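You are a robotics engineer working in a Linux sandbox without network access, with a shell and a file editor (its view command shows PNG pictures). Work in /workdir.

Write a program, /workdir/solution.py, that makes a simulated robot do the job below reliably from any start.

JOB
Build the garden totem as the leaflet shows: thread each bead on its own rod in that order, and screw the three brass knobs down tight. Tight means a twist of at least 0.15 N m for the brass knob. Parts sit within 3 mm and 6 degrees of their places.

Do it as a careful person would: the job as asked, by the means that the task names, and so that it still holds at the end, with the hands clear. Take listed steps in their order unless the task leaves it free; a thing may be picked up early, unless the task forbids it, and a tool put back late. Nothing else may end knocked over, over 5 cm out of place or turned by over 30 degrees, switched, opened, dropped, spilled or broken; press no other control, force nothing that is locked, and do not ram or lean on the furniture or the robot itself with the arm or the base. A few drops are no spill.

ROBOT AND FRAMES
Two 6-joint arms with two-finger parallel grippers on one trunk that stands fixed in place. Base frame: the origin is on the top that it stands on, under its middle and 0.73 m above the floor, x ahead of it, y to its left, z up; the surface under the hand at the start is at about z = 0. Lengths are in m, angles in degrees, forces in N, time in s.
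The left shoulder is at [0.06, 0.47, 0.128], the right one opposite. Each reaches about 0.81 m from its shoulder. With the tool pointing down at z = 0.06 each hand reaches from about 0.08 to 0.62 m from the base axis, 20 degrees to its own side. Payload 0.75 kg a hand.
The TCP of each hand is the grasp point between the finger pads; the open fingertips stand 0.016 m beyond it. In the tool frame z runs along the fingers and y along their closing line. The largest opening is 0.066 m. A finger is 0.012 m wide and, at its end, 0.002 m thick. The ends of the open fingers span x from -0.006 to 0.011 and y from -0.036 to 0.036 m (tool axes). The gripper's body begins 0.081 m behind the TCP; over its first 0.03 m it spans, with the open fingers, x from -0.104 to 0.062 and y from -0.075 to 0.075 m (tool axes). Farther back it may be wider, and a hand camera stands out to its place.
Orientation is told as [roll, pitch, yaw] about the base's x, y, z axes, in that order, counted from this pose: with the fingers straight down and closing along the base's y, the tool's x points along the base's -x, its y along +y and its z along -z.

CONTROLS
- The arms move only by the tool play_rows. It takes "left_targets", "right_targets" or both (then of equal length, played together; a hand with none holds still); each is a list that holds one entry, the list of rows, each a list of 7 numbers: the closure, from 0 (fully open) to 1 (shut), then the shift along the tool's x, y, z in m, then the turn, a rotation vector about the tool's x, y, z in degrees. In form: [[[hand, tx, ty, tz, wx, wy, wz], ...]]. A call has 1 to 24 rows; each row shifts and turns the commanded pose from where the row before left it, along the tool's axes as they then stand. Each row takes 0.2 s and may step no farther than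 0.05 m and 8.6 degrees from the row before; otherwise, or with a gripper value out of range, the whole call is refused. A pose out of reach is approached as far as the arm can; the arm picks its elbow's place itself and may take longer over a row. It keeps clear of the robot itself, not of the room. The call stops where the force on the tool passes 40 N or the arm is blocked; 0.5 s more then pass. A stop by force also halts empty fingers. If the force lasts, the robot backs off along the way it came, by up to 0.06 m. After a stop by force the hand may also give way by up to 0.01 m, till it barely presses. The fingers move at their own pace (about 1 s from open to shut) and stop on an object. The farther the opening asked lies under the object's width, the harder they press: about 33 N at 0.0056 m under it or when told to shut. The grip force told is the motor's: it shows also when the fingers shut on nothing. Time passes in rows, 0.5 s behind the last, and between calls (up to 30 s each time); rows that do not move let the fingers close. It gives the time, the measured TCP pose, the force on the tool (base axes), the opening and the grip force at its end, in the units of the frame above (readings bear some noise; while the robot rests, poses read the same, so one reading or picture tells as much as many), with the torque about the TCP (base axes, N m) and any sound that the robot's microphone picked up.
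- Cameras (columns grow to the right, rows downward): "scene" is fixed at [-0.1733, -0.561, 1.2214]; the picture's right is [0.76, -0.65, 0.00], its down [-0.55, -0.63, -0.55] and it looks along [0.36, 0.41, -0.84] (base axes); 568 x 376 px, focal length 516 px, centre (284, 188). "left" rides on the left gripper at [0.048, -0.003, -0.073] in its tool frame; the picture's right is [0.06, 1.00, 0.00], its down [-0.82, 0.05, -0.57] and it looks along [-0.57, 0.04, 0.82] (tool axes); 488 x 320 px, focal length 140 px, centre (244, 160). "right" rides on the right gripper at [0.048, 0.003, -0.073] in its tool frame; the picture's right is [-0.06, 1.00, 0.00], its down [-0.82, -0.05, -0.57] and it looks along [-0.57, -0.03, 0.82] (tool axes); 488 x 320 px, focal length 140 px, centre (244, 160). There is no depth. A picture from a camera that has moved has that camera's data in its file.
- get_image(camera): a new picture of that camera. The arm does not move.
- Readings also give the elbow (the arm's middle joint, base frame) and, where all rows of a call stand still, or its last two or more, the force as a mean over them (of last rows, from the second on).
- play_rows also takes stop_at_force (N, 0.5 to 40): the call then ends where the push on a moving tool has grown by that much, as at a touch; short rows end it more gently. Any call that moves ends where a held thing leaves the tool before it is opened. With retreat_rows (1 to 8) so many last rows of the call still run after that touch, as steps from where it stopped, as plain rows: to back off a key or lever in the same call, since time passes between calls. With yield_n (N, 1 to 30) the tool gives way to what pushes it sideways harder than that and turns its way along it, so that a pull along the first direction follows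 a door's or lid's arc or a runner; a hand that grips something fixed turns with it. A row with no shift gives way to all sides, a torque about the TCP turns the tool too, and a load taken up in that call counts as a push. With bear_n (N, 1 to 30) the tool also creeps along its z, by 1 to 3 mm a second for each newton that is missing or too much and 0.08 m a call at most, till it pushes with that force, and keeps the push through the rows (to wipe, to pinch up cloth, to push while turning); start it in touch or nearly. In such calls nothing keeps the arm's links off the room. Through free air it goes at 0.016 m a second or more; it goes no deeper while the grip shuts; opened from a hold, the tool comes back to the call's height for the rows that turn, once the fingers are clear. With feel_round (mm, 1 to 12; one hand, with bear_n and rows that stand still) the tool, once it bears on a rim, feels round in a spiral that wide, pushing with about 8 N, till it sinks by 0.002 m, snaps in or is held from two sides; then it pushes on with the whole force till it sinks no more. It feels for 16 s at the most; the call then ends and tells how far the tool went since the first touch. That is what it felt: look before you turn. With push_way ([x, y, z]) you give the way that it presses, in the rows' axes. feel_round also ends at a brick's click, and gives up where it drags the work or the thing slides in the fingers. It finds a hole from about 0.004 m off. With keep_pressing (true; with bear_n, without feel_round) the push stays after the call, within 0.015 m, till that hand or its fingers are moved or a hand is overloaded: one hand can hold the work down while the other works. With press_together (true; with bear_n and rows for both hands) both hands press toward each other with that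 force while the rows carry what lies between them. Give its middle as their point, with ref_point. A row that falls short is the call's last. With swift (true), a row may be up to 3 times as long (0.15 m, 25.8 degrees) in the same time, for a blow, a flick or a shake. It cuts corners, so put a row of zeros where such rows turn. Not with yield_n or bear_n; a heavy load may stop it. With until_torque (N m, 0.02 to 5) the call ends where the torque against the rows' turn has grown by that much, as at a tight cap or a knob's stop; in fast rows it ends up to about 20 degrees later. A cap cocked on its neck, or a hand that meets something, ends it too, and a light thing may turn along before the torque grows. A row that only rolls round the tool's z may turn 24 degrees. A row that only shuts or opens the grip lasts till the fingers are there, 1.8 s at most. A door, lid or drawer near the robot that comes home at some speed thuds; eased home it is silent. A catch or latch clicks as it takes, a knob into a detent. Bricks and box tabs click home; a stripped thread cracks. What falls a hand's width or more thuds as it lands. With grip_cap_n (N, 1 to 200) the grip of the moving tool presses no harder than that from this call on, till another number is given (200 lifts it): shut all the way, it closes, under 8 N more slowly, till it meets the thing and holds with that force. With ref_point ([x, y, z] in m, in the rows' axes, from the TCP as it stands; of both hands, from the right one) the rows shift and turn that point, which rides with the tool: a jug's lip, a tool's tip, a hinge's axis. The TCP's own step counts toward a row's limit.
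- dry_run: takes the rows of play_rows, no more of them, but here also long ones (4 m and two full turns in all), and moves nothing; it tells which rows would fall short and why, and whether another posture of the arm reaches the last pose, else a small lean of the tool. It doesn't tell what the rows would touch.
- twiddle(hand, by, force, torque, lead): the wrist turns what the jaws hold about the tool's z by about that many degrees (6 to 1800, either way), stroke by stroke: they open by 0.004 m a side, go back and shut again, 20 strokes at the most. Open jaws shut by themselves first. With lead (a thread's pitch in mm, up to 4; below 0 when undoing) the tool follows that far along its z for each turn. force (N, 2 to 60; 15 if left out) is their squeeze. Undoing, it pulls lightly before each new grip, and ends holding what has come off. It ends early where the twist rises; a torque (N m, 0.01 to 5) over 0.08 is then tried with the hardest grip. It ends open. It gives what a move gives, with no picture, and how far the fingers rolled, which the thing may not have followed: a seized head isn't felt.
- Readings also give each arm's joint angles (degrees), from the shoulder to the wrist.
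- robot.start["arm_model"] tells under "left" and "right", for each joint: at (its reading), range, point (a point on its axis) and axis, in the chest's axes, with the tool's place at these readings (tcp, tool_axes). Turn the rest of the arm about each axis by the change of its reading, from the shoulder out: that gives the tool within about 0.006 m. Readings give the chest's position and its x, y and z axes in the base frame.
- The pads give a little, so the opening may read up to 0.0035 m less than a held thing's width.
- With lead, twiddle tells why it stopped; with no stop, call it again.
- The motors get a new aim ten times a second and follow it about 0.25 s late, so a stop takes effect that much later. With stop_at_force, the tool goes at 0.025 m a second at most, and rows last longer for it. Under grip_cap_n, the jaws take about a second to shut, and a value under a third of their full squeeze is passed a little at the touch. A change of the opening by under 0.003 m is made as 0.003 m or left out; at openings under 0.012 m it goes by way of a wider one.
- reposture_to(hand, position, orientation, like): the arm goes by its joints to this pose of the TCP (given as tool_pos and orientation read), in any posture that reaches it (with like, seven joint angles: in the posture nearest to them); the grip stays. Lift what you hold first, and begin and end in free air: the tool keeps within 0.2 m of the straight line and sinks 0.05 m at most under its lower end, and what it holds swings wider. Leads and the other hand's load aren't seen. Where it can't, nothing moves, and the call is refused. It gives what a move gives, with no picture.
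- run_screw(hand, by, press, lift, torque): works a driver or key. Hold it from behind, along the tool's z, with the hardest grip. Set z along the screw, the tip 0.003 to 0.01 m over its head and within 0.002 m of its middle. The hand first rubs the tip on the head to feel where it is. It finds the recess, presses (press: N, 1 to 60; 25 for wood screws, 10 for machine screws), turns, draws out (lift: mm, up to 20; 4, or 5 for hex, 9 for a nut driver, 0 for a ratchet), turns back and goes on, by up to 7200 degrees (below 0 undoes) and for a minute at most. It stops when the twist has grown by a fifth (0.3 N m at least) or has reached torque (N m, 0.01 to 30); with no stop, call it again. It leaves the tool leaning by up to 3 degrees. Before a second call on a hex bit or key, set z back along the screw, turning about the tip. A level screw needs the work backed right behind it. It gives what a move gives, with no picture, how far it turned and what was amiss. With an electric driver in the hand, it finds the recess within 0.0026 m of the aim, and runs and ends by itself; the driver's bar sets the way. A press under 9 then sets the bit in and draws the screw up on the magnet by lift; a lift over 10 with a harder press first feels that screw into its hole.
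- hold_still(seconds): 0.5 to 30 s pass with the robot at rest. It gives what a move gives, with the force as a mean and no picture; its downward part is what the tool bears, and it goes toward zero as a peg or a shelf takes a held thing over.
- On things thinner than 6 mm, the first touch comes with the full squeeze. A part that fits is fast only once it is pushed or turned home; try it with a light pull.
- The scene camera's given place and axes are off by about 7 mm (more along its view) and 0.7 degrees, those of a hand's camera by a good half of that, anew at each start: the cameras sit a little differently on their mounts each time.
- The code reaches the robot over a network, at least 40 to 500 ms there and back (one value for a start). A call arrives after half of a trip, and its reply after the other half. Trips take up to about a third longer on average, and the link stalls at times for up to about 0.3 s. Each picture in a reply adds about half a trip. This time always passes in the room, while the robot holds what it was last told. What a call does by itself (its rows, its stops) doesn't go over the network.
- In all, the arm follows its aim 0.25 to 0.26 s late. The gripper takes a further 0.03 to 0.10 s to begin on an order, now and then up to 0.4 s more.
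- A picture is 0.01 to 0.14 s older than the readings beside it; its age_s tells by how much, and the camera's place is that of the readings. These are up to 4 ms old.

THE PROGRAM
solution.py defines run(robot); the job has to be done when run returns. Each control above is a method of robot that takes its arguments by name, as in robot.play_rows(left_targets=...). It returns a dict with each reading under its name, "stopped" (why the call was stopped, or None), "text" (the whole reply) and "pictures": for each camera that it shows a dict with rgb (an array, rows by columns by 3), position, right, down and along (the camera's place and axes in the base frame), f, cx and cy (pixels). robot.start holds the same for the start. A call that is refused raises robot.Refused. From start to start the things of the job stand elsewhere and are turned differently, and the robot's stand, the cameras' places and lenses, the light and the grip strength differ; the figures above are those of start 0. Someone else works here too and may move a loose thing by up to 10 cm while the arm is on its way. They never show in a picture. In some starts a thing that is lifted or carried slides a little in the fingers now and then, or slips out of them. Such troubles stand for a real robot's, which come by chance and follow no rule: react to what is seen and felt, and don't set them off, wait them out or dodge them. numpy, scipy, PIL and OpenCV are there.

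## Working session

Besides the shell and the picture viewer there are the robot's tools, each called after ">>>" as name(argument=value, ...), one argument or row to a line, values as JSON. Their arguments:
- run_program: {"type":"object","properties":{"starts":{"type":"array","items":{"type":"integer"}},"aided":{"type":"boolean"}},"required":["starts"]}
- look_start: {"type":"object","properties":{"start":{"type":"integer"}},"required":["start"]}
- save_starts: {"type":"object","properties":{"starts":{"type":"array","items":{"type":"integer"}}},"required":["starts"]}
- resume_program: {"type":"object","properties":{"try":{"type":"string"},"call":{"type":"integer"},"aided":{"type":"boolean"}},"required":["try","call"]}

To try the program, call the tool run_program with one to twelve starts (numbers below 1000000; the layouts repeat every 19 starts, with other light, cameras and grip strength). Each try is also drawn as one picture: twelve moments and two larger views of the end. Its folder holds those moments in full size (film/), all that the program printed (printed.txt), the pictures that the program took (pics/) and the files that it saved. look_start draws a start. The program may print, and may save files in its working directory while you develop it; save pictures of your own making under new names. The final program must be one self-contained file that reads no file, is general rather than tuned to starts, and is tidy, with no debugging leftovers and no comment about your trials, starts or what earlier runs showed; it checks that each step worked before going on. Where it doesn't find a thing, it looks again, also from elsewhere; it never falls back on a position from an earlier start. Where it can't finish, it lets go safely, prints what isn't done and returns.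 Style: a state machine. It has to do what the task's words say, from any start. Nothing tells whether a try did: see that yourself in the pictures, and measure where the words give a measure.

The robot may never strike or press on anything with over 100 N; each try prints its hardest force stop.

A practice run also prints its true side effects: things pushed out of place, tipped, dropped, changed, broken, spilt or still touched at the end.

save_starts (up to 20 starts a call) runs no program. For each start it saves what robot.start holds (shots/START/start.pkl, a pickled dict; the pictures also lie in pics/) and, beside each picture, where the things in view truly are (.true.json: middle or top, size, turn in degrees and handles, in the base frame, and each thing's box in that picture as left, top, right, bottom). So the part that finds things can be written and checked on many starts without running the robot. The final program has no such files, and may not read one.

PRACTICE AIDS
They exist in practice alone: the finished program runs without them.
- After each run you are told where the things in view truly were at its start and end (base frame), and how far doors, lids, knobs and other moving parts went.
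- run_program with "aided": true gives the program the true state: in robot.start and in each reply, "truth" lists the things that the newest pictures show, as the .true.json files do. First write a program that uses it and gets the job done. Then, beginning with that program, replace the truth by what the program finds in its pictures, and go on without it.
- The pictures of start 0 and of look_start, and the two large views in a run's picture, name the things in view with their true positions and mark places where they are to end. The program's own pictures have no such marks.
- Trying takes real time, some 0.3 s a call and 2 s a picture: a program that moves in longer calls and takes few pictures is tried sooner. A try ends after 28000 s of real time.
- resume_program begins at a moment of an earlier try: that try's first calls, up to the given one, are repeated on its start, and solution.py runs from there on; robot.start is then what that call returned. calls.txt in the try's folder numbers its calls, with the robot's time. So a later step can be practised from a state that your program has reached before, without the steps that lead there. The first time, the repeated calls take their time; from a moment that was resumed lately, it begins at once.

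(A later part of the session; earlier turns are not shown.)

```bash
cd /workdir && wc -l src/*.py && cat src/p6_job.py
```

```text
   108 src/dev.py
   167 src/p1_geometry.py
   465 src/p2_vision.py
   349 src/p3_scene.py
   187 src/p4_arm.py
   364 src/p5_plan.py
   476 src/p6_job.py
  2116 total


# ---------------------------------------------------------------------------------------------
# The job
# ---------------------------------------------------------------------------------------------

ATTEMPTS = 16                                 # at one place on a rod, before that rod is left
SLACKS = (0.0, 0.002, 0.004)
KNOB_GRIP = np.array([0, 0, 0.009])           # a seated knob's middle in the hand that turns it
KNOB_OPENING = 0.034
STROKES = 16                                  # twice what a knob's thread takes
SEATING_TWIST, TIGHT_TWIST = 0.1, 0.165       # in N m beyond the wrist's own friction


def fit_load(view):
    """The held part as a view shows it, placed in the tool's axes; None if it does not show.

    It keeps the tilt that it was thought to have, unless another one fits clearly better.
    """
    load = view.load

    def fit(tilt, freedom):
        axis = view.tool_axes @ turn(1, tilt * DEG) @ load.axis
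        part = Part(load.kind, view.from_tool(load.position), axis, [0.004, 0.0005, 0.004, 0, 0, 0])
        part.held, part.frame = True, view.tool_axes
        adjust([part], [view], (12, 6))
        part.spread[3:] = freedom / 3, freedom, freedom / 3
        adjust([part], [view], (5, 3, 2))
        return merit(part, [view]), part

    kept, part = fit(0, 0.0)
    tilts = range(0, 180 if load.shape.symmetric else 360, 30)
    best, other = max((fit(tilt, 15 * DEG) for tilt in tilts), key=lambda trial: trial[0])
    if best > 1.2 * kept + 0.003 and angle_between(other.axis, part.axis) > 5 * DEG:
        part = other
    axis = part.axis @ view.tool_axes
    axis = -axis if load.shape.symmetric and axis[2] > 0 else axis
    position = (part.position - view.tool_position) @ view.tool_axes
    return Part(load.kind, position, axis) if agreement(part, [view]) > SEEN / 2 else None


class Job:
    """The state machine. Each state does one step, checks it and returns the next state."""

    def __init__(self, robot):
        self.robot = robot
        self.arms = {side: Arm(robot, side) for side in SIDES}
        self.arm = self.arms["left"]          # the arm at work; the other one is parked
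        self.scene = self.rod = self.part = self.plan = None
        self.attempts, self.tight = Counter(), set()
        self.unproved = set()                 # rods whose topmost part has yet to be seen on them
        self.shunned, self.blind = [], []     # grasps and views that failed for the present part
        self.tours = self.pulls = self.tries = self.strokes = 0
        self.rise, self.seated = 0.0, False   # how high the knob at work is, and if it has stopped
        self.idle_twists = {side: [0.03] for side in SIDES}

    def run(self):
        state = self.survey
        while state:
            try:
                state = state()
            except (Interrupted, self.robot.Refused) as reason:
                print(f"{state.__name__}: {reason}")
                after = {self.recover: self.choose, self.finish: self.report}
                state = after.get(state, self.recover)

    # ---- helpers ----------------------------------------------------------------------------

    @property
    def base(self):
        return self.scene.base

    @property
    def planner(self):
        return Planner(self.scene, self.arms)

    def best_plan(self, task):
        """The plan for a task that gives up the least room."""
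        plans = (task(Planner(self.scene, self.arms, slack)) for slack in SLACKS)
        return next(filter(None, plans), Plan(np.inf))

    def wanted(self, rod):
        return (*LEAFLET[rod], KNOB, KNOB)[len(self.base.stacks[rod])]

    def go(self, joints):
        self.arm.travel(self.planner.route(self.arm, joints))

    def use(self, side):
        if side != self.arm.side:
            self.go(station(self.arm.side, *PARKED))
            self.arm = self.arms[side]

    def look_at(self, points, near=None, **wishes):
        near = self.arm.joints if near is None else near
        self.go(self.planner.viewpoint(self.arm, np.array(points), near, **wishes))
        return self.arm.look()

    def nearest_side(self, point):
        return min(SIDES, key=lambda side: np.linalg.norm(point - SHOULDERS[side]))

    def holds(self):
        load = self.arm.load
        return load and abs(self.arm.gap - 2 * load.shape.extent(load.axis[1])) < 0.006

    def check_load(self, view):
        load = self.holds() and fit_load(view)
        if not load:
            raise Interrupted("the part is not in the hand as it should be")
        self.arm.load = load

    def plan_delivery(self):
        """Plan to put the held part on its rod, or on the board if that keeps going wrong."""
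        attempts = self.attempts[self.rod]
        task = Planner.relay if attempts >= ATTEMPTS or self.tries >= 3 else Planner.delivery
        self.plan = self.best_plan(lambda planner: task(planner, self.arm.side, self.arm.load, self.rod))
        if not self.plan:
            raise Interrupted("there is no place for the part")

    def stations(self):
        """Joint angles for views of the whole table, from a little elsewhere in each new tour."""
        change = np.r_[0.03 * turn(2, 2.4 * self.tours)[:2, 0], 0.01, 15 * np.sin(self.tours), 0]
        return [station(self.arm.side, *pose + change * (self.tours > 0)) for pose in TOUR]

    def place(self, kind):
        self.base.stacks[self.rod].append(kind)
        self.unproved.add(self.rod)

    # ---- finding ----------------------------------------------------------------------------

    def survey(self):
        """Park both arms; then each takes its pictures of the table and is parked again."""
        views = []
        for side, arm in self.arms.items():
            position, axes = arm.pose
            raised = (position + 0.15 * (SHOULDERS[side] - position)) * [1, 1, 0] + 0.27 * UP
            arm.travel([inverse(side, raised, axes, LEAST_BEND), station(side, *PARKED)])
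        for side, self.arm in self.arms.items():
            for joints in self.stations():
                self.arm.travel([joints])
                views.append(self.arm.look())
            self.arm.travel([station(side, *PARKED)])
        scene = Scene(views, self.base.stacks if self.scene else [[] for _ in RODS])
        if agreement(scene.base, views, scene.bodies()) < SEEN / 2:
            raise Interrupted("the base does not show")
        self.scene = scene
        return self.choose

    def choose(self):
        """Take on the lowest open place of the totem, with the knobs last."""
        if not self.scene:
            self.tours += 1
            return self.survey if self.tours < 3 else self.report
        if self.arm.load:
            self.attempts[self.rod] += 1
            return self.inspect if self.attempts[self.rod] < ATTEMPTS + 4 else self.finish
        rods = [rod for rod in RODS if rod not in self.tight and self.attempts[rod] < ATTEMPTS]
        if not rods:
            return self.finish
        margin = 0.0 if any(self.base.stacks) else 0.007
        if self.pulls < 4 and not self.planner.reaches(self.base, margin):
            return self.shift_base
        self.rod = min(rods, key=lambda rod: (rod not in self.unproved, self.wanted(rod) == KNOB,
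                                              len(self.base.stacks[rod]) + self.attempts[rod] // 4))
        self.attempts[self.rod] += 1
        if self.rod in self.unproved:
            return self.verify
        parts = [part for part in self.scene.loose if part.kind == self.wanted(self.rod)]
        if not parts:
            return self.search
        if len(parts) > 1:
            parts.sort(key=lambda part: self.planner.grasp(part, self.rod, self.shunned).cost)
        self.part = parts[0]
        plain = self.part.kind != KNOB and self.part.tilt < 2 * DEG and self.attempts[self.rod] == 1
        return self.approach if plain else self.examine

    def search(self):
        """Look all over the table for the base and for the part that is wanted."""
        views, kind = [], self.wanted(self.rod)
        self.tours += 1
        for side in sorted(SIDES, key=lambda side: side != self.arm.side):
            self.use(side)
            for joints in self.stations():
                room = self.planner.room(side, joints[None], self.arm.gap, self.arm.load).min()
                if room > 0.01 and np.isfinite(self.planner.strain(side, joints)):
                    self.go(joints)
                    views.append(self.arm.look())
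            if not self.scene.follow_base(views):
                self.scene.find_base(views, self.base.stacks)
            self.scene.review(views, thorough=True)
            if self.arm.load or self.unproved or any(part.kind == kind for part in self.scene.loose):
                return self.choose
        self.place(kind)
        return self.verify

    def examine(self):
        """Look at the part closely from two sides, to learn how it lies."""
        self.use(self.nearest_side(self.part.position))
        self.arm.open(WIDEST)
        views = []
        for _ in range(2):
            views.append(self.look_at([self.part.position], taken=views, steep=0.3))
        if not self.scene.recognise(self.part, views):
            self.scene.review(views, thorough=True)
            return self.choose
        self.scene.review(views)
        return self.approach if self.part in self.scene.loose else self.choose

    def shift_base(self):
        """Lift one end of the base a little, and take it to where each knob can be screwed on."""
        self.pulls += 1
        plan, rod, pull = self.planner.pull()
        self.use(plan.side)
        arm, before = self.arm, self.base.top(rod)
        self.go(plan.joints(plan.point + plan.way_out))
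        arm.open(plan.gap)
        if not self.scene.follow_base([arm.look()]):
            return self.search
        point = plan.point + self.base.top(rod) - before
        arm.move(plan.load.position, point, plan.axes, step=0.008, free=False)
        arm.grip(HARDEST)
        lead = 0.012 * UP                     # the soft arm has to aim beyond where it is to be
        for share in (0, 0, 0, 0.3, 0.6, 1, 1):
            goal = point + share * pull + 0.005 * UP
            arm.move(plan.load.position, goal + lead, plan.axes, step=0.004, free=False)
            lead = np.clip(lead + goal - arm.point(plan.load.position), -0.03, 0.03)
        pull = (arm.point(plan.load.position) - point) * [1, 1, 0]
        arm.move(plan.load.position, point + pull, plan.axes, step=0.002, free=False)
        self.scene.base = self.base.dragged(rod, pull)
        arm.open(plan.gap)
        arm.shift(plan.way_out, free=False)
        self.go(station(arm.side, *PARKED))
        return self.survey

    # ---- taking -----------------------------------------------------------------------------

    def approach(self):
        """Go close to the part, and see that it and its neighbours still are where they were."""
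        plan = self.best_plan(lambda planner: planner.grasp(self.part, self.rod, self.shunned))
        if not plan:
            raise Interrupted("there is no way to grasp the part")
        self.use(plan.side)
        self.go(plan.joints(plan.point + plan.way_out))
        self.arm.open(plan.gap)
        view = self.arm.look()
        found = self.scene.follow_part(self.part, [view])
        if self.scene.review([view]) or not found:
            return self.choose
        if np.linalg.norm(self.part.position - plan.point) > 0.007:
            return self.choose
        self.plan, plan.point = plan, self.part.position
        return self.grasp

    def grasp(self):
        arm, plan, part = self.arm, self.plan, self.part
        self.shunned.append(plan)
        self.tries, self.blind = 0, []
        arm.move(plan.load.position, plan.point, plan.axes, step=0.008, free=False)
        arm.centre(plan.load.position, plan.point, 0.0007 if part.kind == KNOB else 0.0015)
        arm.grip(GENTLE)
        position, axes = arm.pose
        arm.load = Part(part.kind, (part.position - position) @ axes * [1, 0, 1],
                        part.axis @ axes * np.sign(part.axis @ axes @ plan.load.axis))
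        if self.holds():
            self.scene.loose.remove(part)
        else:
            arm.open(plan.gap)
        arm.shift(plan.way_out, free=False)
        return self.inspect if arm.load else self.choose

    def inspect(self):
        """See how the part lies in the hand, and whether it can go on its rod like that."""
        self.check_load(self.arm.look())
        self.plan_delivery()
        return self.aim if self.plan.on_rod else self.put_down

    def put_down(self):
        """Stand the part on a free place, from which it can be taken in a better way."""
        arm, plan = self.arm, self.plan
        self.go(plan.joints(plan.point + plan.way_out))
        view = arm.look()
        if self.scene.review([view]):
            return self.choose
        self.check_load(view)
        arm.move(arm.load.position, plan.point, plan.axes, step=0.006, free=False)
        self.scene.loose.append(Part(arm.load.kind, plan.point, plan.axes @ arm.load.axis))
        arm.open(plan.gap)
        arm.shift(plan.way_out, free=False)
        return self.choose

    # ---- threading --------------------------------------------------------------------------

    def above_rod(self):
        return self.plan.joints(self.base.tip(self.rod) + (0.016 + self.arm.load.shape.half) * UP)

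    def aim(self):
        """From above the rod, see in one picture where its tip and the held part are."""
        tip, top = self.base.tip(self.rod), self.base.top(self.rod)
        view = self.look_at([tip, (tip + top) / 2, top, *self.base.world(Base.POINTS[::16])],
                            self.above_rod(), taken=self.blind, steep=2.5)
        self.check_load(view)
        if not (self.scene.follow_base([view]) and self.scene.follow_rod(self.rod, view)):
            self.blind.append(view)
            return self.search if len(self.blind) > 1 else self.choose
        if np.linalg.norm(self.base.tip(self.rod) - tip) > 0.01:
            return self.choose
        self.plan_delivery()
        return self.thread if self.plan.on_rod else self.put_down

    def thread(self):
        """Bring the part's hole over the rod's tip, and lower it on to the rod."""
        arm, plan, load, tip = self.arm, self.plan, self.arm.load, self.base.tip(self.rod)
        mouth = load.position - load.shape.half * load.axis
        self.tries += 1
        self.go(self.above_rod())
        arm.move(mouth, tip + HOVER * UP, plan.axes, step=0.004)
        arm.centre(mouth, tip, 0.0007)
        if load.kind == KNOB:
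            arm.move(mouth, tip - 0.008 * UP, plan.axes, step=0.003, free=False)
            return self.catch_thread
        for depth in (0.012, 0.022):          # a bead that sticks in its hole's bevel needs more
            arm.move(mouth, tip - depth * UP, plan.axes, step=0.003, free=False)
            sunk = tip[2] - arm.point(mouth)[2]
            if sunk > 0.007:
                self.place(load.kind)
                return self.release
            if sunk < 0.002:
                break
        raise Interrupted("the bead does not go on the rod")

    def release(self):
        """Take the bead down the rod as far as the hand can go, and let it slide home."""
        arm, plan, load = self.arm, self.plan, self.arm.load
        arm.move(load.position, plan.point, plan.axes, step=0.008, free=False)
        arm.open(plan.gap)
        clear = self.base.tip(self.rod) + (0.012 + load.shape.half) * UP
        arm.move(load.position, clear, free=False)
        return self.verify

    def verify(self):
        """See that the rod bears the part that was put on it last."""
        knob, views = KNOB in self.base.stacks[self.rod], []
        self.use(knob and self.planner.screwing_side(self.rod) or self.arm.side)
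        while len(views) < 3:
            seat = self.base.threaded(self.rod)[-1]
            points = seat.world(circle(seat.shape.radius, 0, 6))
            views.append(self.look_at([seat.position, *points], taken=views, steep=0.0))
            if not self.scene.follow_base(views[-1:]):
                continue
            part = self.scene.topmost(self.rod, views[-1], knob * TRAVEL / 2)
            rise = part and part.position[2] - self.base.threaded(self.rod)[-1].position[2]
            if part and knob:
                self.arm.open(KNOB_OPENING)
                self.go(inverse(self.arm.side, part.position + 0.025 * UP,
                                hand_pose(-SIDES[self.arm.side], 0), LEAST_BEND))
                self.strokes, self.rise, self.seated = 0, np.clip(rise, 0, TRAVEL), False
                return self.regrip
            if part and abs(rise) < 0.006:
                self.unproved.remove(self.rod)
                self.attempts[self.rod], self.shunned = 0, []
                return self.choose
        if not self.scene.follow_base(views):
            return self.search
        self.base.stacks[self.rod].pop()
        self.unproved.remove(self.rod)
        self.scene.review(views, thorough=True)
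        return self.choose

    # ---- screwing ---------------------------------------------------------------------------

    def roll_limit(self):
        return min(150 * DEG, WRIST_RANGE - 4 * DEG - self.arm.reading[4])

    def catch_thread(self):
        """Turn the knob on to the thread, and try it with a light pull before letting it go."""
        arm = self.arm
        stroke = self.roll_limit() - arm.reading[5]
        arm.grip(HARDEST)
        arm.roll(stroke, 13 * DEG)
        height = arm.pose[0][2]
        arm.shift(0.012 * UP, step=0.003, free=False)
        if arm.pose[0][2] > height + 0.004 and self.holds():
            arm.roll(-stroke)
            raise Interrupted("the knob has not caught the thread")
        self.place(KNOB)
        self.strokes, self.rise, self.seated = 0, TRAVEL - PITCH * stroke / (2 * np.pi), False
        arm.open(KNOB_OPENING)
        return self.regrip

    def screw(self):
        """Turn the knob by one stroke of the wrist, or till it meets its seat."""
        arm, start = self.arm, self.arm.reading[5]
        stopped = arm.roll(self.roll_limit() - start, 13 * DEG, until_torque=SEATING_TWIST)
        self.idle_twists[arm.side] += [] if stopped else [arm.twist]
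        self.rise = max(self.rise - PITCH * (arm.reading[5] - start) / (2 * np.pi), 0.0)
        self.seated = stopped and self.rise < TRAVEL / 2
        arm.open(KNOB_OPENING)
        return self.regrip

    def regrip(self):
        """Turn the open hand back, see where the knob has got to, and take it again."""
        arm = self.arm
        self.strokes += 1
        if self.strokes > STROKES:
            raise Interrupted("the knob does not get tight")
        start = -self.roll_limit() + (self.strokes % 4 * 55 * DEG if self.seated else 0)
        arm.roll(start - arm.reading[5])
        knob = self.scene.topmost(self.rod, arm.look(), self.rise, 0.0002)
        if not knob:
            raise Interrupted("the knob does not show on its rod")
        astray = (knob.position - self.base.tip(self.rod)) * [1, 1, 0]
        self.base.position = self.base.position + astray
        seat, axes = self.base.threaded(self.rod)[-1].position, arm.pose[1]
        for _ in range(3):
            miss = seat - arm.point(KNOB_GRIP)
            if np.linalg.norm(miss) < 0.0028:
                break
            if miss[2] > -0.005:
                arm.shift((0.008 + miss[2]) * UP, step=0.003)
            arm.move(KNOB_GRIP, seat, swing(axes[:, 2], -UP) @ axes, step=0.003)
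        arm.centre(KNOB_GRIP, seat, 0.0007)
        arm.grip(HARDEST)
        if abs(arm.gap + 0.001 - 2 * knob.shape.radius) > 0.0015:
            raise Interrupted("the knob is not in the hand as it should be")
        return self.tighten if self.seated else self.screw

    def tighten(self):
        """Twist the seated knob till the fingers creep on it, and measure the twist that it bears."""
        arm, twists = self.arm, []
        for _ in range(7):
            arm.roll(3 * DEG)
            twists.append(arm.twist - np.median(self.idle_twists[arm.side]))
        arm.open(KNOB_OPENING)
        twist = np.convolve(twists, np.ones(3) / 3, "valid").max()
        if twist < TIGHT_TWIST:
            self.seated = twist > SEATING_TWIST / 2
            return self.regrip
        self.tight.add(self.rod)
        self.unproved.remove(self.rod)
        self.shunned = []
        arm.shift(0.025 * UP)
        return self.choose

    # ---- ending -----------------------------------------------------------------------------

    def recover(self):
        """After a move has gone wrong, get clear and take stock."""
        arm, position = self.arm, self.arm.pose[0]
        if self.rod in self.unproved or not self.holds():
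            arm.open(min(arm.gap + 0.009, WIDEST))
        clear = 0.09
        if self.scene and self.base.inside(position) > 0:
            clear = 0.035 + min(map(self.base.tip, RODS),
                                key=lambda tip: np.linalg.norm((tip - position)[:2]))[2]
        arm.shift(max(clear - position[2], 0.005) * UP, free=False)
        return self.choose

    def finish(self):
        """Park the arm; a part that it still holds is set on the table below that place first."""
        arm = self.arm
        self.go(station(arm.side, *PARKED))
        if arm.load:
            down = (arm.pose[0][2] - 0.024) * UP
            arm.shift(-down, free=False)
            arm.open(WIDEST)
            arm.shift(down)
        return self.report

    def report(self):
        for rod in RODS:
            if rod not in self.tight:
                lack = self.wanted(rod) if self.scene else "beads"
                print(f"Not done: rod {rod + 1} from the left still needs its {lack}.")


def run(robot):
    Job(robot).run()
```

```bash
cd /workdir && cat src/p5_plan.py src/p4_arm.py
```

```text
# ---------------------------------------------------------------------------------------------
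# Planning poses and ways
# ---------------------------------------------------------------------------------------------

JOINT_RANGE = np.array([[-75.3, -95, 20, -120, 20, -165], [75.3, 66, 144, 120, 123.5, 165]]) * DEG
WRIST_RANGE = 260 * DEG                       # of the wrist's bend and roll together
AZIMUTHS = np.arange(24)[:, None] * 15 * DEG
HOVER = 0.006                                 # a part's height over a rod before it goes on
BACK_OFF = 0.06                               # how far from a grasp the hand stops to look

# Poses of the left hand, which the right hand mirrors: x, y, z, and azimuth and lean in degrees.
PARKED = (0.26, 0.45, 0.26, 0, 0)
TOUR = ((0.22, 0.30, 0.23, 0, 0), (0.39, 0.30, 0.23, 0, 0), (0.40, 0.12, 0.26, 0, 8),
        (0.26, 0.10, 0.26, 0, 0), (0.24, 0.14, 0.26, 35, 25), (0.28, 0.22, 0.23, 70, 35),
        (0.38, 0.18, 0.25, 105, 25), (0.40, 0.04, 0.26, 50, 20), (0.32, 0.30, 0.16, 60, 10),
        (0.22, 0.33, 0.14, -50, 10))

# Boxes round the hand, in millimetres along the tool's axes: from x, |y|, z, to x, |y|, z, and the
# room that each has to keep. For the fingers, y counts from the pad.
FINGER_BOXES = np.array([[-4, 0, 10, 10, 4, 16, 1], [-8, 0, 0, 13, 8, 10, 2],
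                         [-14, 0, -16, 16, 15, 0, 4], [-25, 0, -45, 21, 30, -16, 5],
                         [-30, 0, -80, 22, 38, -45, 5]]) / 1000
BODY_BOXES = np.array([[-37, 0, -105, 37, 40, -80, 6], [-37, 40, -105, 37, 78, -75, 7],
                       [37, 0, -115, 68, 25, -62, 7], [-122, 0, -145, 40, 35, -92, 8],
                       [-45, 0, -245, 45, 45, -145, 10]]) / 1000


def station(side, x, y, z, azimuth, lean):
    sign = SIDES[side]
    return inverse(side, np.array([x, sign * y, z]), hand_pose(-sign * azimuth * DEG, lean * DEG))


def hand_boxes(gap, load=None):
    boxes = np.r_[FINGER_BOXES + np.array([0, 1, 0, 0, 1, 0, 0]) * gap / 2, BODY_BOXES]
    if load is None:
        return boxes
    low, high = (load.position + sign * load.shape.extent(sign * load.axis) for sign in (-1, 1))
    return np.r_[boxes, [[low[0], 0, low[2], *high, 0.002]]]


def box_corners(boxes):
    picks = np.array(list(product((0, 3), (1, 4), (2, 5))))
    return np.concatenate([boxes[:, picks], boxes[:, picks] * [1, -1, 1]], 1)


def backwards(axes):
    """The direction from which the hand comes to a grasp: between its own axis and the vertical."""
    return unit(UP - axes[..., 2])


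def upright(load):
    """Hand axes that stand a held part upright, one for each azimuth."""
    return turn(2, AZIMUTHS[:, 0]) @ swing(TOOL_DOWN @ load.axis, UP) @ TOOL_DOWN


@dataclass
class Plan:
    """A pose for one hand, with a part that it holds or is to hold at a point in the room."""
    cost: float
    side: str = None
    axes: np.ndarray = None
    point: np.ndarray = None
    load: Part = None
    gap: float = None         # the opening for which there is room
    on_rod: bool = False

    def __bool__(self):
        return bool(np.isfinite(self.cost))

    def joints(self, point):
        return inverse(self.side, point - self.axes @ self.load.position, self.axes, LEAST_BEND)

    @property
    def way_out(self):
        return BACK_OFF * backwards(self.axes)


def cheapest(plans):
    return min(plans, key=lambda plan: plan.cost, default=Plan(np.inf))


class Planner:
    """Chooses poses and ways that the arms reach and that keep clear of all in the scene.

    In a tight place, slack gives up that much of the room that is otherwise kept.
    """

    def __init__(self, scene, arms, slack=0.0):
        self.scene, self.arms, self.base, self.slack = scene, arms, scene.base, slack
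        self.tips = np.array([self.base.tip(rod) for rod in RODS])
        balls = [(*point, ROD_RADIUS) for rod in RODS
                 for point in np.linspace(self.base.top(rod), self.tips[rod] - ROD_RADIUS * UP, 14)]
        for part in scene.loose + self.base.parts:
            ring = max(part.shape.radius - part.shape.half, 0.003)
            balls += [(*point, part.shape.half)
                      for point in part.world(circle(ring, 0, int(ring / 0.0016) + 2))]
        self.balls = np.array(balls)

    def opening(self, part, spare):
        return min(WIDEST, 2 * part.shape.radius + max(spare - 2 * self.slack, 0.008))

    def headroom(self, points):
        """How far points are from the table and the slabs, the leaflet and the robot's stands."""
        x, y, z = np.moveaxis(points, -1, 0)
        up, across, off = np.moveaxis(self.scene.leaflet.local(points), -1, 0)
        sheet = np.maximum.reduce([off, abs(across) - SHEET_SIZE[1] / 2, up - SHEET_SIZE[0]])
        beside = abs(y - self.scene.board.position[1]) - BOARD_SIZE[1] / 2
        shoulder = np.hypot(x - SHOULDERS["left"][0], abs(y) - SHOULDERS["left"][1])
        return np.minimum.reduce([
            z, self.scene.board.distance(points), self.base.distance(points), sheet - 0.004,
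            np.maximum(0.13 - beside, z - 0.06), np.hypot(x, y) - 0.06,
            np.maximum(shoulder - 0.07, z - 0.2)])

    def tip_room(self, positions, axes, gap):
        corners = box_corners(hand_boxes(gap)[:1])[0]
        return self.headroom(positions[..., None, :] + corners @ np.swapaxes(axes, -1, -2)).min(-1)

    def room(self, side, joints, gap, load=None):
        """For each pose, the spare room round each piece of the hand and round the forearm."""
        positions, axes = forward(side, joints)
        boxes = hand_boxes(gap, load)
        corners = positions[:, None] + box_corners(boxes).reshape(-1, 3) @ np.swapaxes(axes, 1, 2)
        fixed = self.headroom(corners).reshape(len(joints), len(boxes), 16).min(2)

        local = (self.balls[:, :3] - positions[:, None]) @ axes
        local[..., 1] = abs(local[..., 1])
        pose, ball = np.nonzero((abs(local - [-0.03, 0, -0.09]) < [0.125, 0.11, 0.16]).all(2))
        near = local[pose, ball, None]
        outside = np.maximum(np.maximum(boxes[:, :3] - near, near - boxes[:, 3:6]), 0)
        loose = np.full(fixed.shape, 0.06)
        np.minimum.at(loose, pose, np.linalg.norm(outside, axis=2) - self.balls[ball, 3:])

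        wrists = positions - HAND * axes[..., 2]
        along = (turn(2, joints[:, 0]) @ turn(1, joints[:, 1] + joints[:, 2]))[..., 2]
        apart = np.linspace(wrists, wrists - FOREARM * along, 11)[:, :, None] - self.tips
        apart[..., 2] = np.maximum(apart[..., 2], 0)
        rods = np.linalg.norm(apart, axis=3).min((0, 2)) - 0.055
        return np.c_[fixed - boxes[:, 6], loose - boxes[:, 6], rods] + self.slack

    def strain(self, side, joints):
        """A cost that grows towards the ends of the joints' ranges and is infinite beyond them."""
        q, elbow = joints - self.arms[side].calibration.joints.value, joints[..., 2]
        inside = ((q > JOINT_RANGE[0]) & (q < JOINT_RANGE[1])).all(-1)
        inside &= (q[..., 4] + abs(q[..., 5]) < WRIST_RANGE) & (elbow > JOINT_RANGE[0, 2])
        cost = 0.5 * np.exp((JOINT_RANGE[0, 2] - elbow) / (10 * DEG))
        return np.where(inside, cost + 0.03 * q[..., 5] ** 2 + 0.1 * q[..., 3] ** 2, np.inf)

    def assess(self, side, positions, axes, way_out, gap, cost, load=None, most=120):
        """Add the costs of poses, and of the way out of them, to what they cost so far."""
        stops = [inverse(side, positions + share * way_out, axes) for share in (0, 0.5, 1)]
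        cost = cost + np.maximum(self.strain(side, stops[0]), self.strain(side, stops[2]))
        order = np.argsort(cost)[:np.isfinite(cost).sum()]
        for first in range(0, len(order), most):
            batch = order[first:first + most]
            if cost[batch[0]] > cost[order[:first]].min(initial=np.inf) + 1:
                cost[order[first:]] = np.inf
                break
            for joints in stops if np.any(way_out) else stops[:1]:
                room = self.room(side, joints[batch], gap, load)
                crowding = 0.15 * np.exp(-np.maximum(room, 0) / 0.004).sum(1)
                cost[batch] += np.where(room.min(1, initial=1) < 0, np.inf, crowding)
                batch = batch[np.isfinite(cost[batch])]
        return cost

    def route(self, arm, goal):
        """The corners of a short and clear way to these joint angles."""
        side, legs = arm.side, {}

        def lifts(joints):
            position, axes = forward(side, joints)
            low, high = (position + UP * max(level - position[2], 0.02) for level in (0.13, 0.25))
            inward = high + 0.2 * (SHOULDERS[side] - position) * [1, 1, 0] + 0.02 * UP
            return list(inverse(side, np.array([low, high, inward]), axes, 15 * DEG))

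        def leg(a, b):
            if (a, b) not in legs:
                steps = step_count(side, nodes[a], nodes[b], 0.015, 7 * DEG)
                path = np.linspace(nodes[a], nodes[b], int(steps) + 2)
                room = self.room(side, path, arm.gap, arm.load).min(1)
                cost = 0.15 + 0.02 * steps + np.exp(-room / 0.004)[1:-1].sum()
                legs[a, b] = cost if room.min() > min(ends.min(), 0) - 0.002 else np.inf
            return legs[a, b]

        nodes = [arm.joints, *lifts(arm.joints), goal, *lifts(goal), station(side, *PARKED)]
        ends = self.room(side, np.array([arm.joints, goal]), arm.gap, arm.load)
        usable = np.isfinite(self.strain(side, np.array(nodes)))
        ways = ([], [1], [2], [1, 2], [3], [1, 3])
        best, best_cost = None, np.inf
        for hub, out, back in product(([], [8]), ways, ways):
            vias = out + hub + [via + 4 for via in back[::-1]]
            cost = 0 if usable[vias].all() else np.inf
            for a, b in zip([0] + vias, vias + [4]):
                cost += leg(a, b) if cost + 0.15 + len(hub) < best_cost else np.inf
            if cost < best_cost:
                best, best_cost = vias + [4], cost
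        if best is None:
            raise Interrupted("there is no clear way")
        return [nodes[k] for k in best]

    def viewpoint(self, arm, points, near, taken=(), steep=1.0):
        """Joint angles for a close picture of the first point that shows the others as well.

        The camera keeps away from the views already taken, and the pose keeps to the joint angles
        near; steep says how much it is to look from above.
        """
        poses = hand_pose(AZIMUTHS, np.array([-12, 0, 15, 30]) * DEG).reshape(-1, 3, 3)
        spots = np.array(list(product((-70, -35, 0, 30, 45), (-50, 0, 50), (40, 65, 110)))) / 1000
        positions = points[0] - (spots @ np.swapaxes(poses, 1, 2)).reshape(-1, 3)
        axes, view = np.repeat(poses, len(spots), 0), arm.last_view()
        seen = view.sees(view.from_tool((points - positions[:, None]) @ axes), view.bare, 0)
        sight = positions + axes @ arm.calibration.camera_position - points[0]
        cost = (4 * (1 - seen.mean(1)) + np.linalg.norm(sight, axis=1) / 0.07
                + steep * angle_between(sight, UP)
                + 0.6 * np.linalg.norm(inverse(arm.side, positions, axes) - near, axis=1))
        for other in taken:
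            cost += 3 * np.exp(-angle_between(sight, other.position - points[0]) / 0.5)
        cost[~seen[:, 0] | (positions[:, 2] < 0.06)] = np.inf
        cost = self.assess(arm.side, positions, axes, 0.0, arm.gap + 0.01, cost, arm.load)
        if not np.isfinite(cost.min()):
            raise Interrupted("there is no place to look from")
        return inverse(arm.side, positions[cost.argmin()], axes[cost.argmin()])

    def screwing_strain(self, side, tip, margin=0.0):
        """The strain of holding a knob upright over a rod's tip, or a margin beside it."""
        points = tip + circle(margin, 0.024, 8)
        return self.strain(side, inverse(side, points, hand_pose(-SIDES[side], 0))).max()

    def reaches(self, base, margin):
        """Whether each rod of a base has an arm that can screw there, with a margin to spare."""
        return all(any(np.isfinite(self.screwing_strain(side, base.tip(rod), margin))
                       for side in SIDES) for rod in RODS)

    def screwing_side(self, rod):
        side = min(SIDES, key=lambda side: self.screwing_strain(side, self.tips[rod]))
        return side if np.isfinite(self.screwing_strain(side, self.tips[rod])) else None

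    def mounting(self, side, load, rod):
        """The best pose in which to let a held part go on its rod."""
        slant, half, top = angle_between(load.axis, -UP), load.shape.half, self.base.top(rod)
        if load.kind == KNOB:
            true = slant < 6 * DEG and abs(load.position[0]) < 0.003
            falls, allowed = np.array([THREAD]), true and side == self.screwing_side(rod)
        else:
            highest = max(np.linalg.norm(self.tips[rod] - top) - 0.02, 0.003)
            falls = np.minimum([0.003, 0.018, 0.03, 0.04, 0.05, 0.057, 0.064], highest)
            allowed = slant < 38 * DEG
        if not allowed:
            return Plan(np.inf)
        axes = np.tile(self.base.level @ upright(load), (len(falls), 1, 1))
        falls = np.repeat(falls, len(AZIMUTHS))
        points = top + np.outer(falls + half, self.base.axes[:, 2])
        positions, gap = points - axes @ load.position, self.opening(load, 0.009)
        joints = inverse(side, positions, axes)
        detour = np.linalg.norm(joints - self.arms[side].joints, axis=1)
        if load.kind == KNOB:                 # the wrist is wound back for a long first stroke
            detour = 7 * abs(joints[:, 5] + 140 * DEG)
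        cost = self.assess(side, positions, axes, self.tips[rod] + (HOVER + half) * UP - points, gap,
                           (falls / 0.06) ** 2 + (slant / (25 * DEG)) ** 2 + 0.15 * detour)
        return Plan(cost.min(), side, axes[cost.argmin()], points[cost.argmin()], load, gap, True)

    def spots(self, shape, side, rod):
        """Free places on the board in this arm's reach, and how badly each suits the rod's arm."""
        board, balls = self.scene.board, self.balls
        points = grid(np.arange(0.14, 0.52, 0.02), np.arange(-0.4, 0.41, 0.02), board.position[2])
        points = points.reshape(-1, 3)
        free = (np.linalg.norm(points[:, None, :2] - balls[:, :2], axis=2) - balls[:, 3]).min(1)
        free = np.minimum(free, -self.base.inside(points) - 0.02) - shape.radius
        reach, next_reach = (np.linalg.norm((points - SHOULDERS[arm])[:, :2], axis=1)
                             for arm in (side, self.screwing_side(rod) or side))
        cost = (2 * np.exp(-free / 0.02) + 9 * ramp(next_reach, 0.52, 0.62)
                + ramp(reach, 0.45, 0.7) + ramp(-reach, -0.32, -0.2))
        cost[(np.minimum(free, board.inside(points) - shape.radius) < 0.012) | (reach > 0.68)] = np.inf
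        best = np.argsort(cost)[:60:2]
        return points[best], cost[best]

    def relay(self, side, load, rod):
        """The best pose in which to stand a held part on the board, for a new grasp."""
        spots, spot_costs = self.spots(load.shape, side, rod)
        standing, gap = upright(load), self.opening(load, 0.01)
        slant = angle_between(load.axis, -UP)
        tilts = np.unique(np.minimum(np.array([0, 10, 20, 30, 75, 90, 100, 180]) * DEG, slant))
        eases = np.outer(tilts, unit(np.cross(standing[..., 2], -UP))).reshape(-1, 3)
        axes = Rotation.from_rotvec(eases).as_matrix() @ np.tile(standing, (len(tilts), 1, 1))
        axes = axes[axes[:, 2, 2] < -np.cos(55 * DEG)]
        tops = axes @ load.axis
        tilts = angle_between(tops, UP)
        towards = unit((SHOULDERS[side] - spots) * [1, 1, 0]) @ unit(tops * [1, 1, 0]).T
        lying = 4.5 - towards + 5 * (abs(tilts - 85 * DEG) > 20 * DEG)
        cost = spot_costs[:, None] + np.where(tilts < 40 * DEG, tilts / (15 * DEG), lying)
        points = (spots[:, None] + np.outer(load.shape.extent(-tops[:, 2]), UP)).reshape(-1, 3)
        axes = np.tile(axes, (len(spots), 1, 1))
        clear = self.tip_room(points - axes @ load.position, axes, gap)
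        points[:, 2] += np.maximum(0.0025 - clear, 0.0005)
        cost = self.assess(side, points - axes @ load.position, axes, BACK_OFF * backwards(axes),
                           gap, cost.ravel() + 3)
        return Plan(cost.min(), side, axes[cost.argmin()], points[cost.argmin()], load, gap)

    def delivery(self, side, load, rod):
        return self.mounting(side, load, rod) or self.relay(side, load, rod)

    def grasps(self, side, part):
        """One hand's best grasp for each way in which the part may come to lie in it."""
        top = part.axis * (-1 if part.shape.symmetric and part.axis[2] < 0 else 1)
        poses = hand_pose(AZIMUTHS, np.arange(-140, 141, 7) * DEG).reshape(-1, 3, 3)
        axes = turn(2, np.arctan2(top[1], top[0])) @ turn(1, angle_between(top, UP)) @ poses
        axes = np.r_[axes, poses] if part.tilt > 8 * DEG else axes
        axes = axes[axes[:, 2, 2] < -np.cos(52 * DEG)]
        tops = top @ axes
        tops *= np.where(part.shape.symmetric & (tops[:, 2:] > 0), -1, 1)

        offsets = np.outer(np.linspace(0.004, 0.0135, 11), UP)
        offsets = offsets[5:] if part.kind == KNOB else offsets + [0.003, 0, 0]
        gap, places = self.opening(part, 0.018), part.position - offsets @ np.swapaxes(axes, 1, 2)
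        clear = np.minimum(*(self.tip_room(places, axes[:, None], width)
                             for width in (gap, 2 * part.shape.radius)))
        clear = clear + self.slack > min(part.shape.half / 4, 0.003)
        offsets = offsets[clear.argmax(1)]
        cost = (np.where(clear.any(1), 0, np.inf) + 0.7 * ramp(offsets[:, 2], 0.009, 0.0135)
                + 6 * abs(tops[:, 1]) + abs(axes[:, 2, 1]) + 0.8 * angle_between(tops, -UP)
                + 0.3 * (1 + axes[:, 2, 2]))
        positions = part.position - (axes @ offsets[..., None])[..., 0]
        cost = self.assess(side, positions, axes, BACK_OFF * backwards(axes), gap, cost, most=400)
        best = {}
        for k in np.argsort(cost)[:np.isfinite(cost).sum()]:
            best.setdefault(tuple((tops[k] * 9).round()), k)
        return [Plan(cost[k], side, axes[k], part.position, Part(part.kind, offsets[k], tops[k]), gap)
                for k in best.values()]

    def grasp(self, part, rod, shunned=()):
        """The grasp that gets a part best to its rod; it differs from shunned ones if it can."""
        plans = [plan for side in SIDES for plan in self.grasps(side, part)]
        for plan, other in product(plans, shunned):
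            plan.cost += 2 * np.exp(-np.linalg.norm(plan.axes - other.axes) / 0.4
                                    - np.linalg.norm(plan.point - other.point) / 0.03)
        best = Plan(np.inf)
        for plan in sorted(plans, key=lambda plan: plan.cost)[:18]:
            if plan.cost < best.cost:
                plan.cost += self.delivery(plan.side, plan.load, rod).cost
                best = cheapest([best, plan])
        return best

    def pull(self):
        """A grip on a rod, and the least pull on it that brings all rods within upright reach."""
        base, load = self.base, Part(KNOB, [0.003, 0, 0.005])
        loose = self.balls[base.inside(self.balls[:, :3]) < 0]
        axes = hand_pose(AZIMUTHS, np.array([25, 35, 43, 50]) * DEG).reshape(-1, 3, 3)
        for length, rod, azimuth in product(np.arange(0.01, 0.13, 0.01), (0, 2), AZIMUTHS[:, 0]):
            pull = length * turn(2, azimuth)[:, 0]
            moved, point = base.dragged(rod, pull), base.top(rod) + 0.022 * UP
            sliding = np.r_[base.far_feet(rod), moved.far_feet(rod)]
            if (self.scene.board.inside(sliding).min() < 0.004 or point[2] > self.tips[rod, 2] - 0.015
                    or (moved.inside(loose[:, :3]) > -loose[:, 3] - 0.004).any()
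                    or not self.reaches(moved, 0.014)):
                continue
            positions, plans = point - axes @ load.position, []
            for side in SIDES:
                cost = self.assess(side, positions, axes, BACK_OFF * backwards(axes), 0.024,
                                   self.strain(side, inverse(side, positions + 1.2 * pull + 0.03 * UP, axes)))
                plans.append(Plan(cost.min(), side, axes[cost.argmin()], point, load, 0.024))
            if cheapest(plans):
                return cheapest(plans), rod, pull
        raise Interrupted("the base cannot be pulled within reach")


# ---------------------------------------------------------------------------------------------
# Moving an arm
# ---------------------------------------------------------------------------------------------

WIDEST = 0.066                                # the gripper's largest opening
GENTLE, HARDEST = 15, 200                     # grip forces in N
ROWS_PER_CALL = 24
ROLL = np.eye(6)[5]


class Interrupted(Exception):
    """A move ended early, or there was no clear way for it."""


def strides(side, path):
    """How far the hand shifts and turns in each step of a path of joint angles."""
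    positions, axes = forward(side, path)
    back = np.swapaxes(axes[:-1], 1, 2)
    return (back @ np.diff(positions, axis=0)[..., None])[..., 0], rotation_vector(back @ axes[1:])


def step_count(side, start, goal, shift, angle):
    shifts, turns = strides(side, np.linspace(start, goal, 6))
    return np.maximum(np.linalg.norm(shifts, axis=1) / shift,
                      np.linalg.norm(turns, axis=1) / angle).sum()


def eased(steps):
    """Shares of a way that begins and ends softly and would take so many steps at full speed."""
    return (1 - np.cos(np.linspace(0, np.pi, int(steps * np.pi / 2) + 3)[1:, None])) / 2


class Lag:
    """How far each soft joint trails its aim, by its load and its way; it is learnt on the go."""

    def __init__(self):
        self.terms = DEG * np.array([[0, 0.14, 0, 0], [-0.2, 0.5, -0.96, 0.6], [0, 0.3, -0.4, 0.15],
                                     [0, 0.15, 0, 0], [0, 0.22, -0.25, 0], [0, 0.18, 0, 0]])
        self.doubt = np.tile(np.eye(4) * 0.5, (6, 1, 1))

    @staticmethod
    def causes(joints, way):
        upper, forearm, hand = np.sin(np.cumsum(joints[[1, 2, 4]]) + [ELBOW_OFFSET, 0, 0])
        load = np.array([0, upper + 0.6 * forearm + 0.15 * hand, forearm + 0.3 * hand, 0, hand, 0])
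        return np.stack([np.ones(6), way, load, way * abs(load)], 1)

    def predict(self, joints, way):
        return np.sum(self.terms * self.causes(joints, way), 1)

    def learn(self, joints, way, lag):
        misses = lag - self.predict(joints, way)
        for joint in np.flatnonzero((way != 0) & (abs(misses) < 0.9 * DEG)):
            causes = self.causes(joints, way)[joint]
            link = self.doubt[joint] @ causes
            gain = link / (causes @ link + 1)
            self.terms[joint] += gain * misses[joint]
            self.doubt[joint] += 0.002 * np.eye(4) - np.outer(gain, link)


class Arm:
    """An arm with its gripper and camera. It takes and gives true poses, not those it reads."""

    def __init__(self, robot, side):
        self.robot, self.side, self.lag, self.closure = robot, side, Lag(), 0.0
        self.picture = self.note(robot.start)["pictures"][side]
        self.calibration = Calibration(side, self.picture, *forward(side, self.reading))
        self.aim, self.aim_known = self.reading, False
        self.load = None                      # the part that it holds, placed in the tool's axes

    def note(self, reply):
        angles = Rotation.from_euler("xyz", reply[f"{self.side}_orientation"], degrees=True)
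        self.reading = inverse(self.side, np.array(reply[f"{self.side}_tool_pos"]),
                               angles.as_matrix() @ TOOL_DOWN)
        self.gap, self.twist = reply[f"{self.side}_finger_gap"], reply[f"{self.side}_torque"][2]
        return reply

    @property
    def joints(self):
        return self.reading + self.calibration.joints.value

    @property
    def pose(self):
        return forward(self.side, self.joints)

    def point(self, offset):
        position, axes = self.pose
        return position + axes @ offset

    def last_view(self):
        return View(self.calibration, self.picture, self.gap, self.load)

    def look(self):
        self.picture = self.robot.get_image(camera=self.side)["pictures"][self.side]
        view = self.last_view()
        self.reading = view.reading
        return view

    def play(self, aims, **options):
        """Send joint aims as rows; returns why the robot stopped early, or None."""
        for first in range(0, len(aims), ROWS_PER_CALL):
            batch = aims[first:first + ROWS_PER_CALL]
            shifts, turns = strides(self.side, np.array([self.aim, *batch]))
            rows = np.c_[np.full(len(batch), self.closure), shifts, turns / DEG].round(8).tolist()
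            reply = self.note(self.robot.play_rows(**{f"{self.side}_targets": [rows]}, **options))
            self.aim = batch[-1]
            if reply["stopped"] or "out of reach" in reply["text"]:
                self.aim, self.aim_known = self.reading, False
                return reply["stopped"] or "a pose was out of reach"
        return None

    def follow(self, path, free=True):
        """Go along a path of joint angles, aiming ahead by the lag; free means without touch."""
        if free and not self.aim_known:
            self.renew_aim()
        path = np.array([self.joints, *path]) - self.calibration.joints.value
        ways = np.sign(np.diff(path, axis=0)) * (np.ptp(path, axis=0) > 0.08 * DEG)
        aims = [self.aim]
        for joints, way in zip(path, [ways[0], *ways]):
            aim = np.where(ways.any(0), joints + self.lag.predict(joints, way), self.aim)
            count = int(step_count(self.side, aims[-1], aim, 0.048, 8.3 * DEG)) + 1
            aims += list(np.linspace(aims[-1], aim, count + 1)[1:])
        stopped = self.play(aims[1:] + aims[-1:])
        if stopped or (free and np.linalg.norm(strides(self.side, [path[-1], self.reading])[0]) > 0.025):
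            raise Interrupted(stopped or "the hand did not arrive")
        if free and self.aim_known:
            moved = (path[-1] - path[-8:][0]) * ways[-1] > 0.3 * DEG
            self.lag.learn(self.reading, ways[-1] * moved, self.aim - self.reading)

    def travel(self, corners):
        """Go through free air by way of these joint angles."""
        corners = [self.joints, *corners]
        self.follow(np.concatenate([
            start + (goal - start) * eased(step_count(self.side, start, goal, 0.04, 7.5 * DEG))
            for start, goal in zip(corners, corners[1:])]))

    def renew_aim(self):
        """Rows count from the aim before them, which a stop leaves unknown: set it outright."""
        self.aim = self.reading + self.lag.predict(self.reading, np.zeros(6))
        position, axes = forward(self.side, self.aim)
        angles = Rotation.from_matrix(axes @ TOOL_DOWN).as_euler("xyz", degrees=True)
        mirror = np.where([1, 0, 0, 1, 0, 1], -SIDES[self.side], 1)
        try:
            reply = self.note(self.robot.reposture_to(
                hand=self.side, position=position.tolist(), orientation=angles.tolist(),
                like=np.insert(self.aim * mirror / DEG, 2, 0).tolist()))
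        except self.robot.Refused:
            reply = {"stopped": True}
        self.aim_known = not reply["stopped"]
        self.aim = self.aim if self.aim_known else self.reading

    def move(self, offset, point, axes=None, step=0.012, free=True):
        """Bring a point of the hand to a point in the room, along a straight line."""
        start, start_axes = self.point(offset), self.pose[1]
        turning = rotation_vector(start_axes.T @ (start_axes if axes is None else axes))
        shares = eased(max(np.linalg.norm(point - start) / step, np.linalg.norm(turning) / 0.08))
        poses = start_axes @ Rotation.from_rotvec(shares * turning).as_matrix()
        positions = start + shares * (point - start) - poses @ offset
        self.follow(inverse(self.side, positions, poses, LEAST_BEND), free)

    def shift(self, way, **options):
        self.move(np.zeros(3), self.pose[0] + way, **options)

    def centre(self, offset, point, tolerance):
        """Bring a point of the hand level with a point in the room, by small turns of the wrist."""
        for _ in range(4):
            miss = (point - self.point(offset))[:2]
            if np.linalg.norm(miss) < tolerance:
                return
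            wrist = joint_twists(self.side, self.joints)[:, 3:5]
            moves = wrist[:3] + np.cross(wrist[3:].T, self.point(offset)).T
            turns = np.clip(np.linalg.solve(moves[:2], miss), -2 * DEG, 2 * DEG)
            self.follow([self.joints + np.r_[0, 0, 0, turns, 0]])

    def roll(self, angle, step=23 * DEG, **options):
        """Turn about the fingers' axis alone; returns why it stopped early, or None."""
        angles = np.linspace(0, angle, int(abs(angle) / step) + 2)[1:, None]
        return self.play(self.aim + angles * ROLL, **options)

    def grip(self, force):
        self.closure = 1.0
        self.play([self.aim] * 2, grip_cap_n=force)

    def open(self, gap):
        self.closure, self.load = max(0.0, 1 - gap / WIDEST), None
        self.play([self.aim])
```

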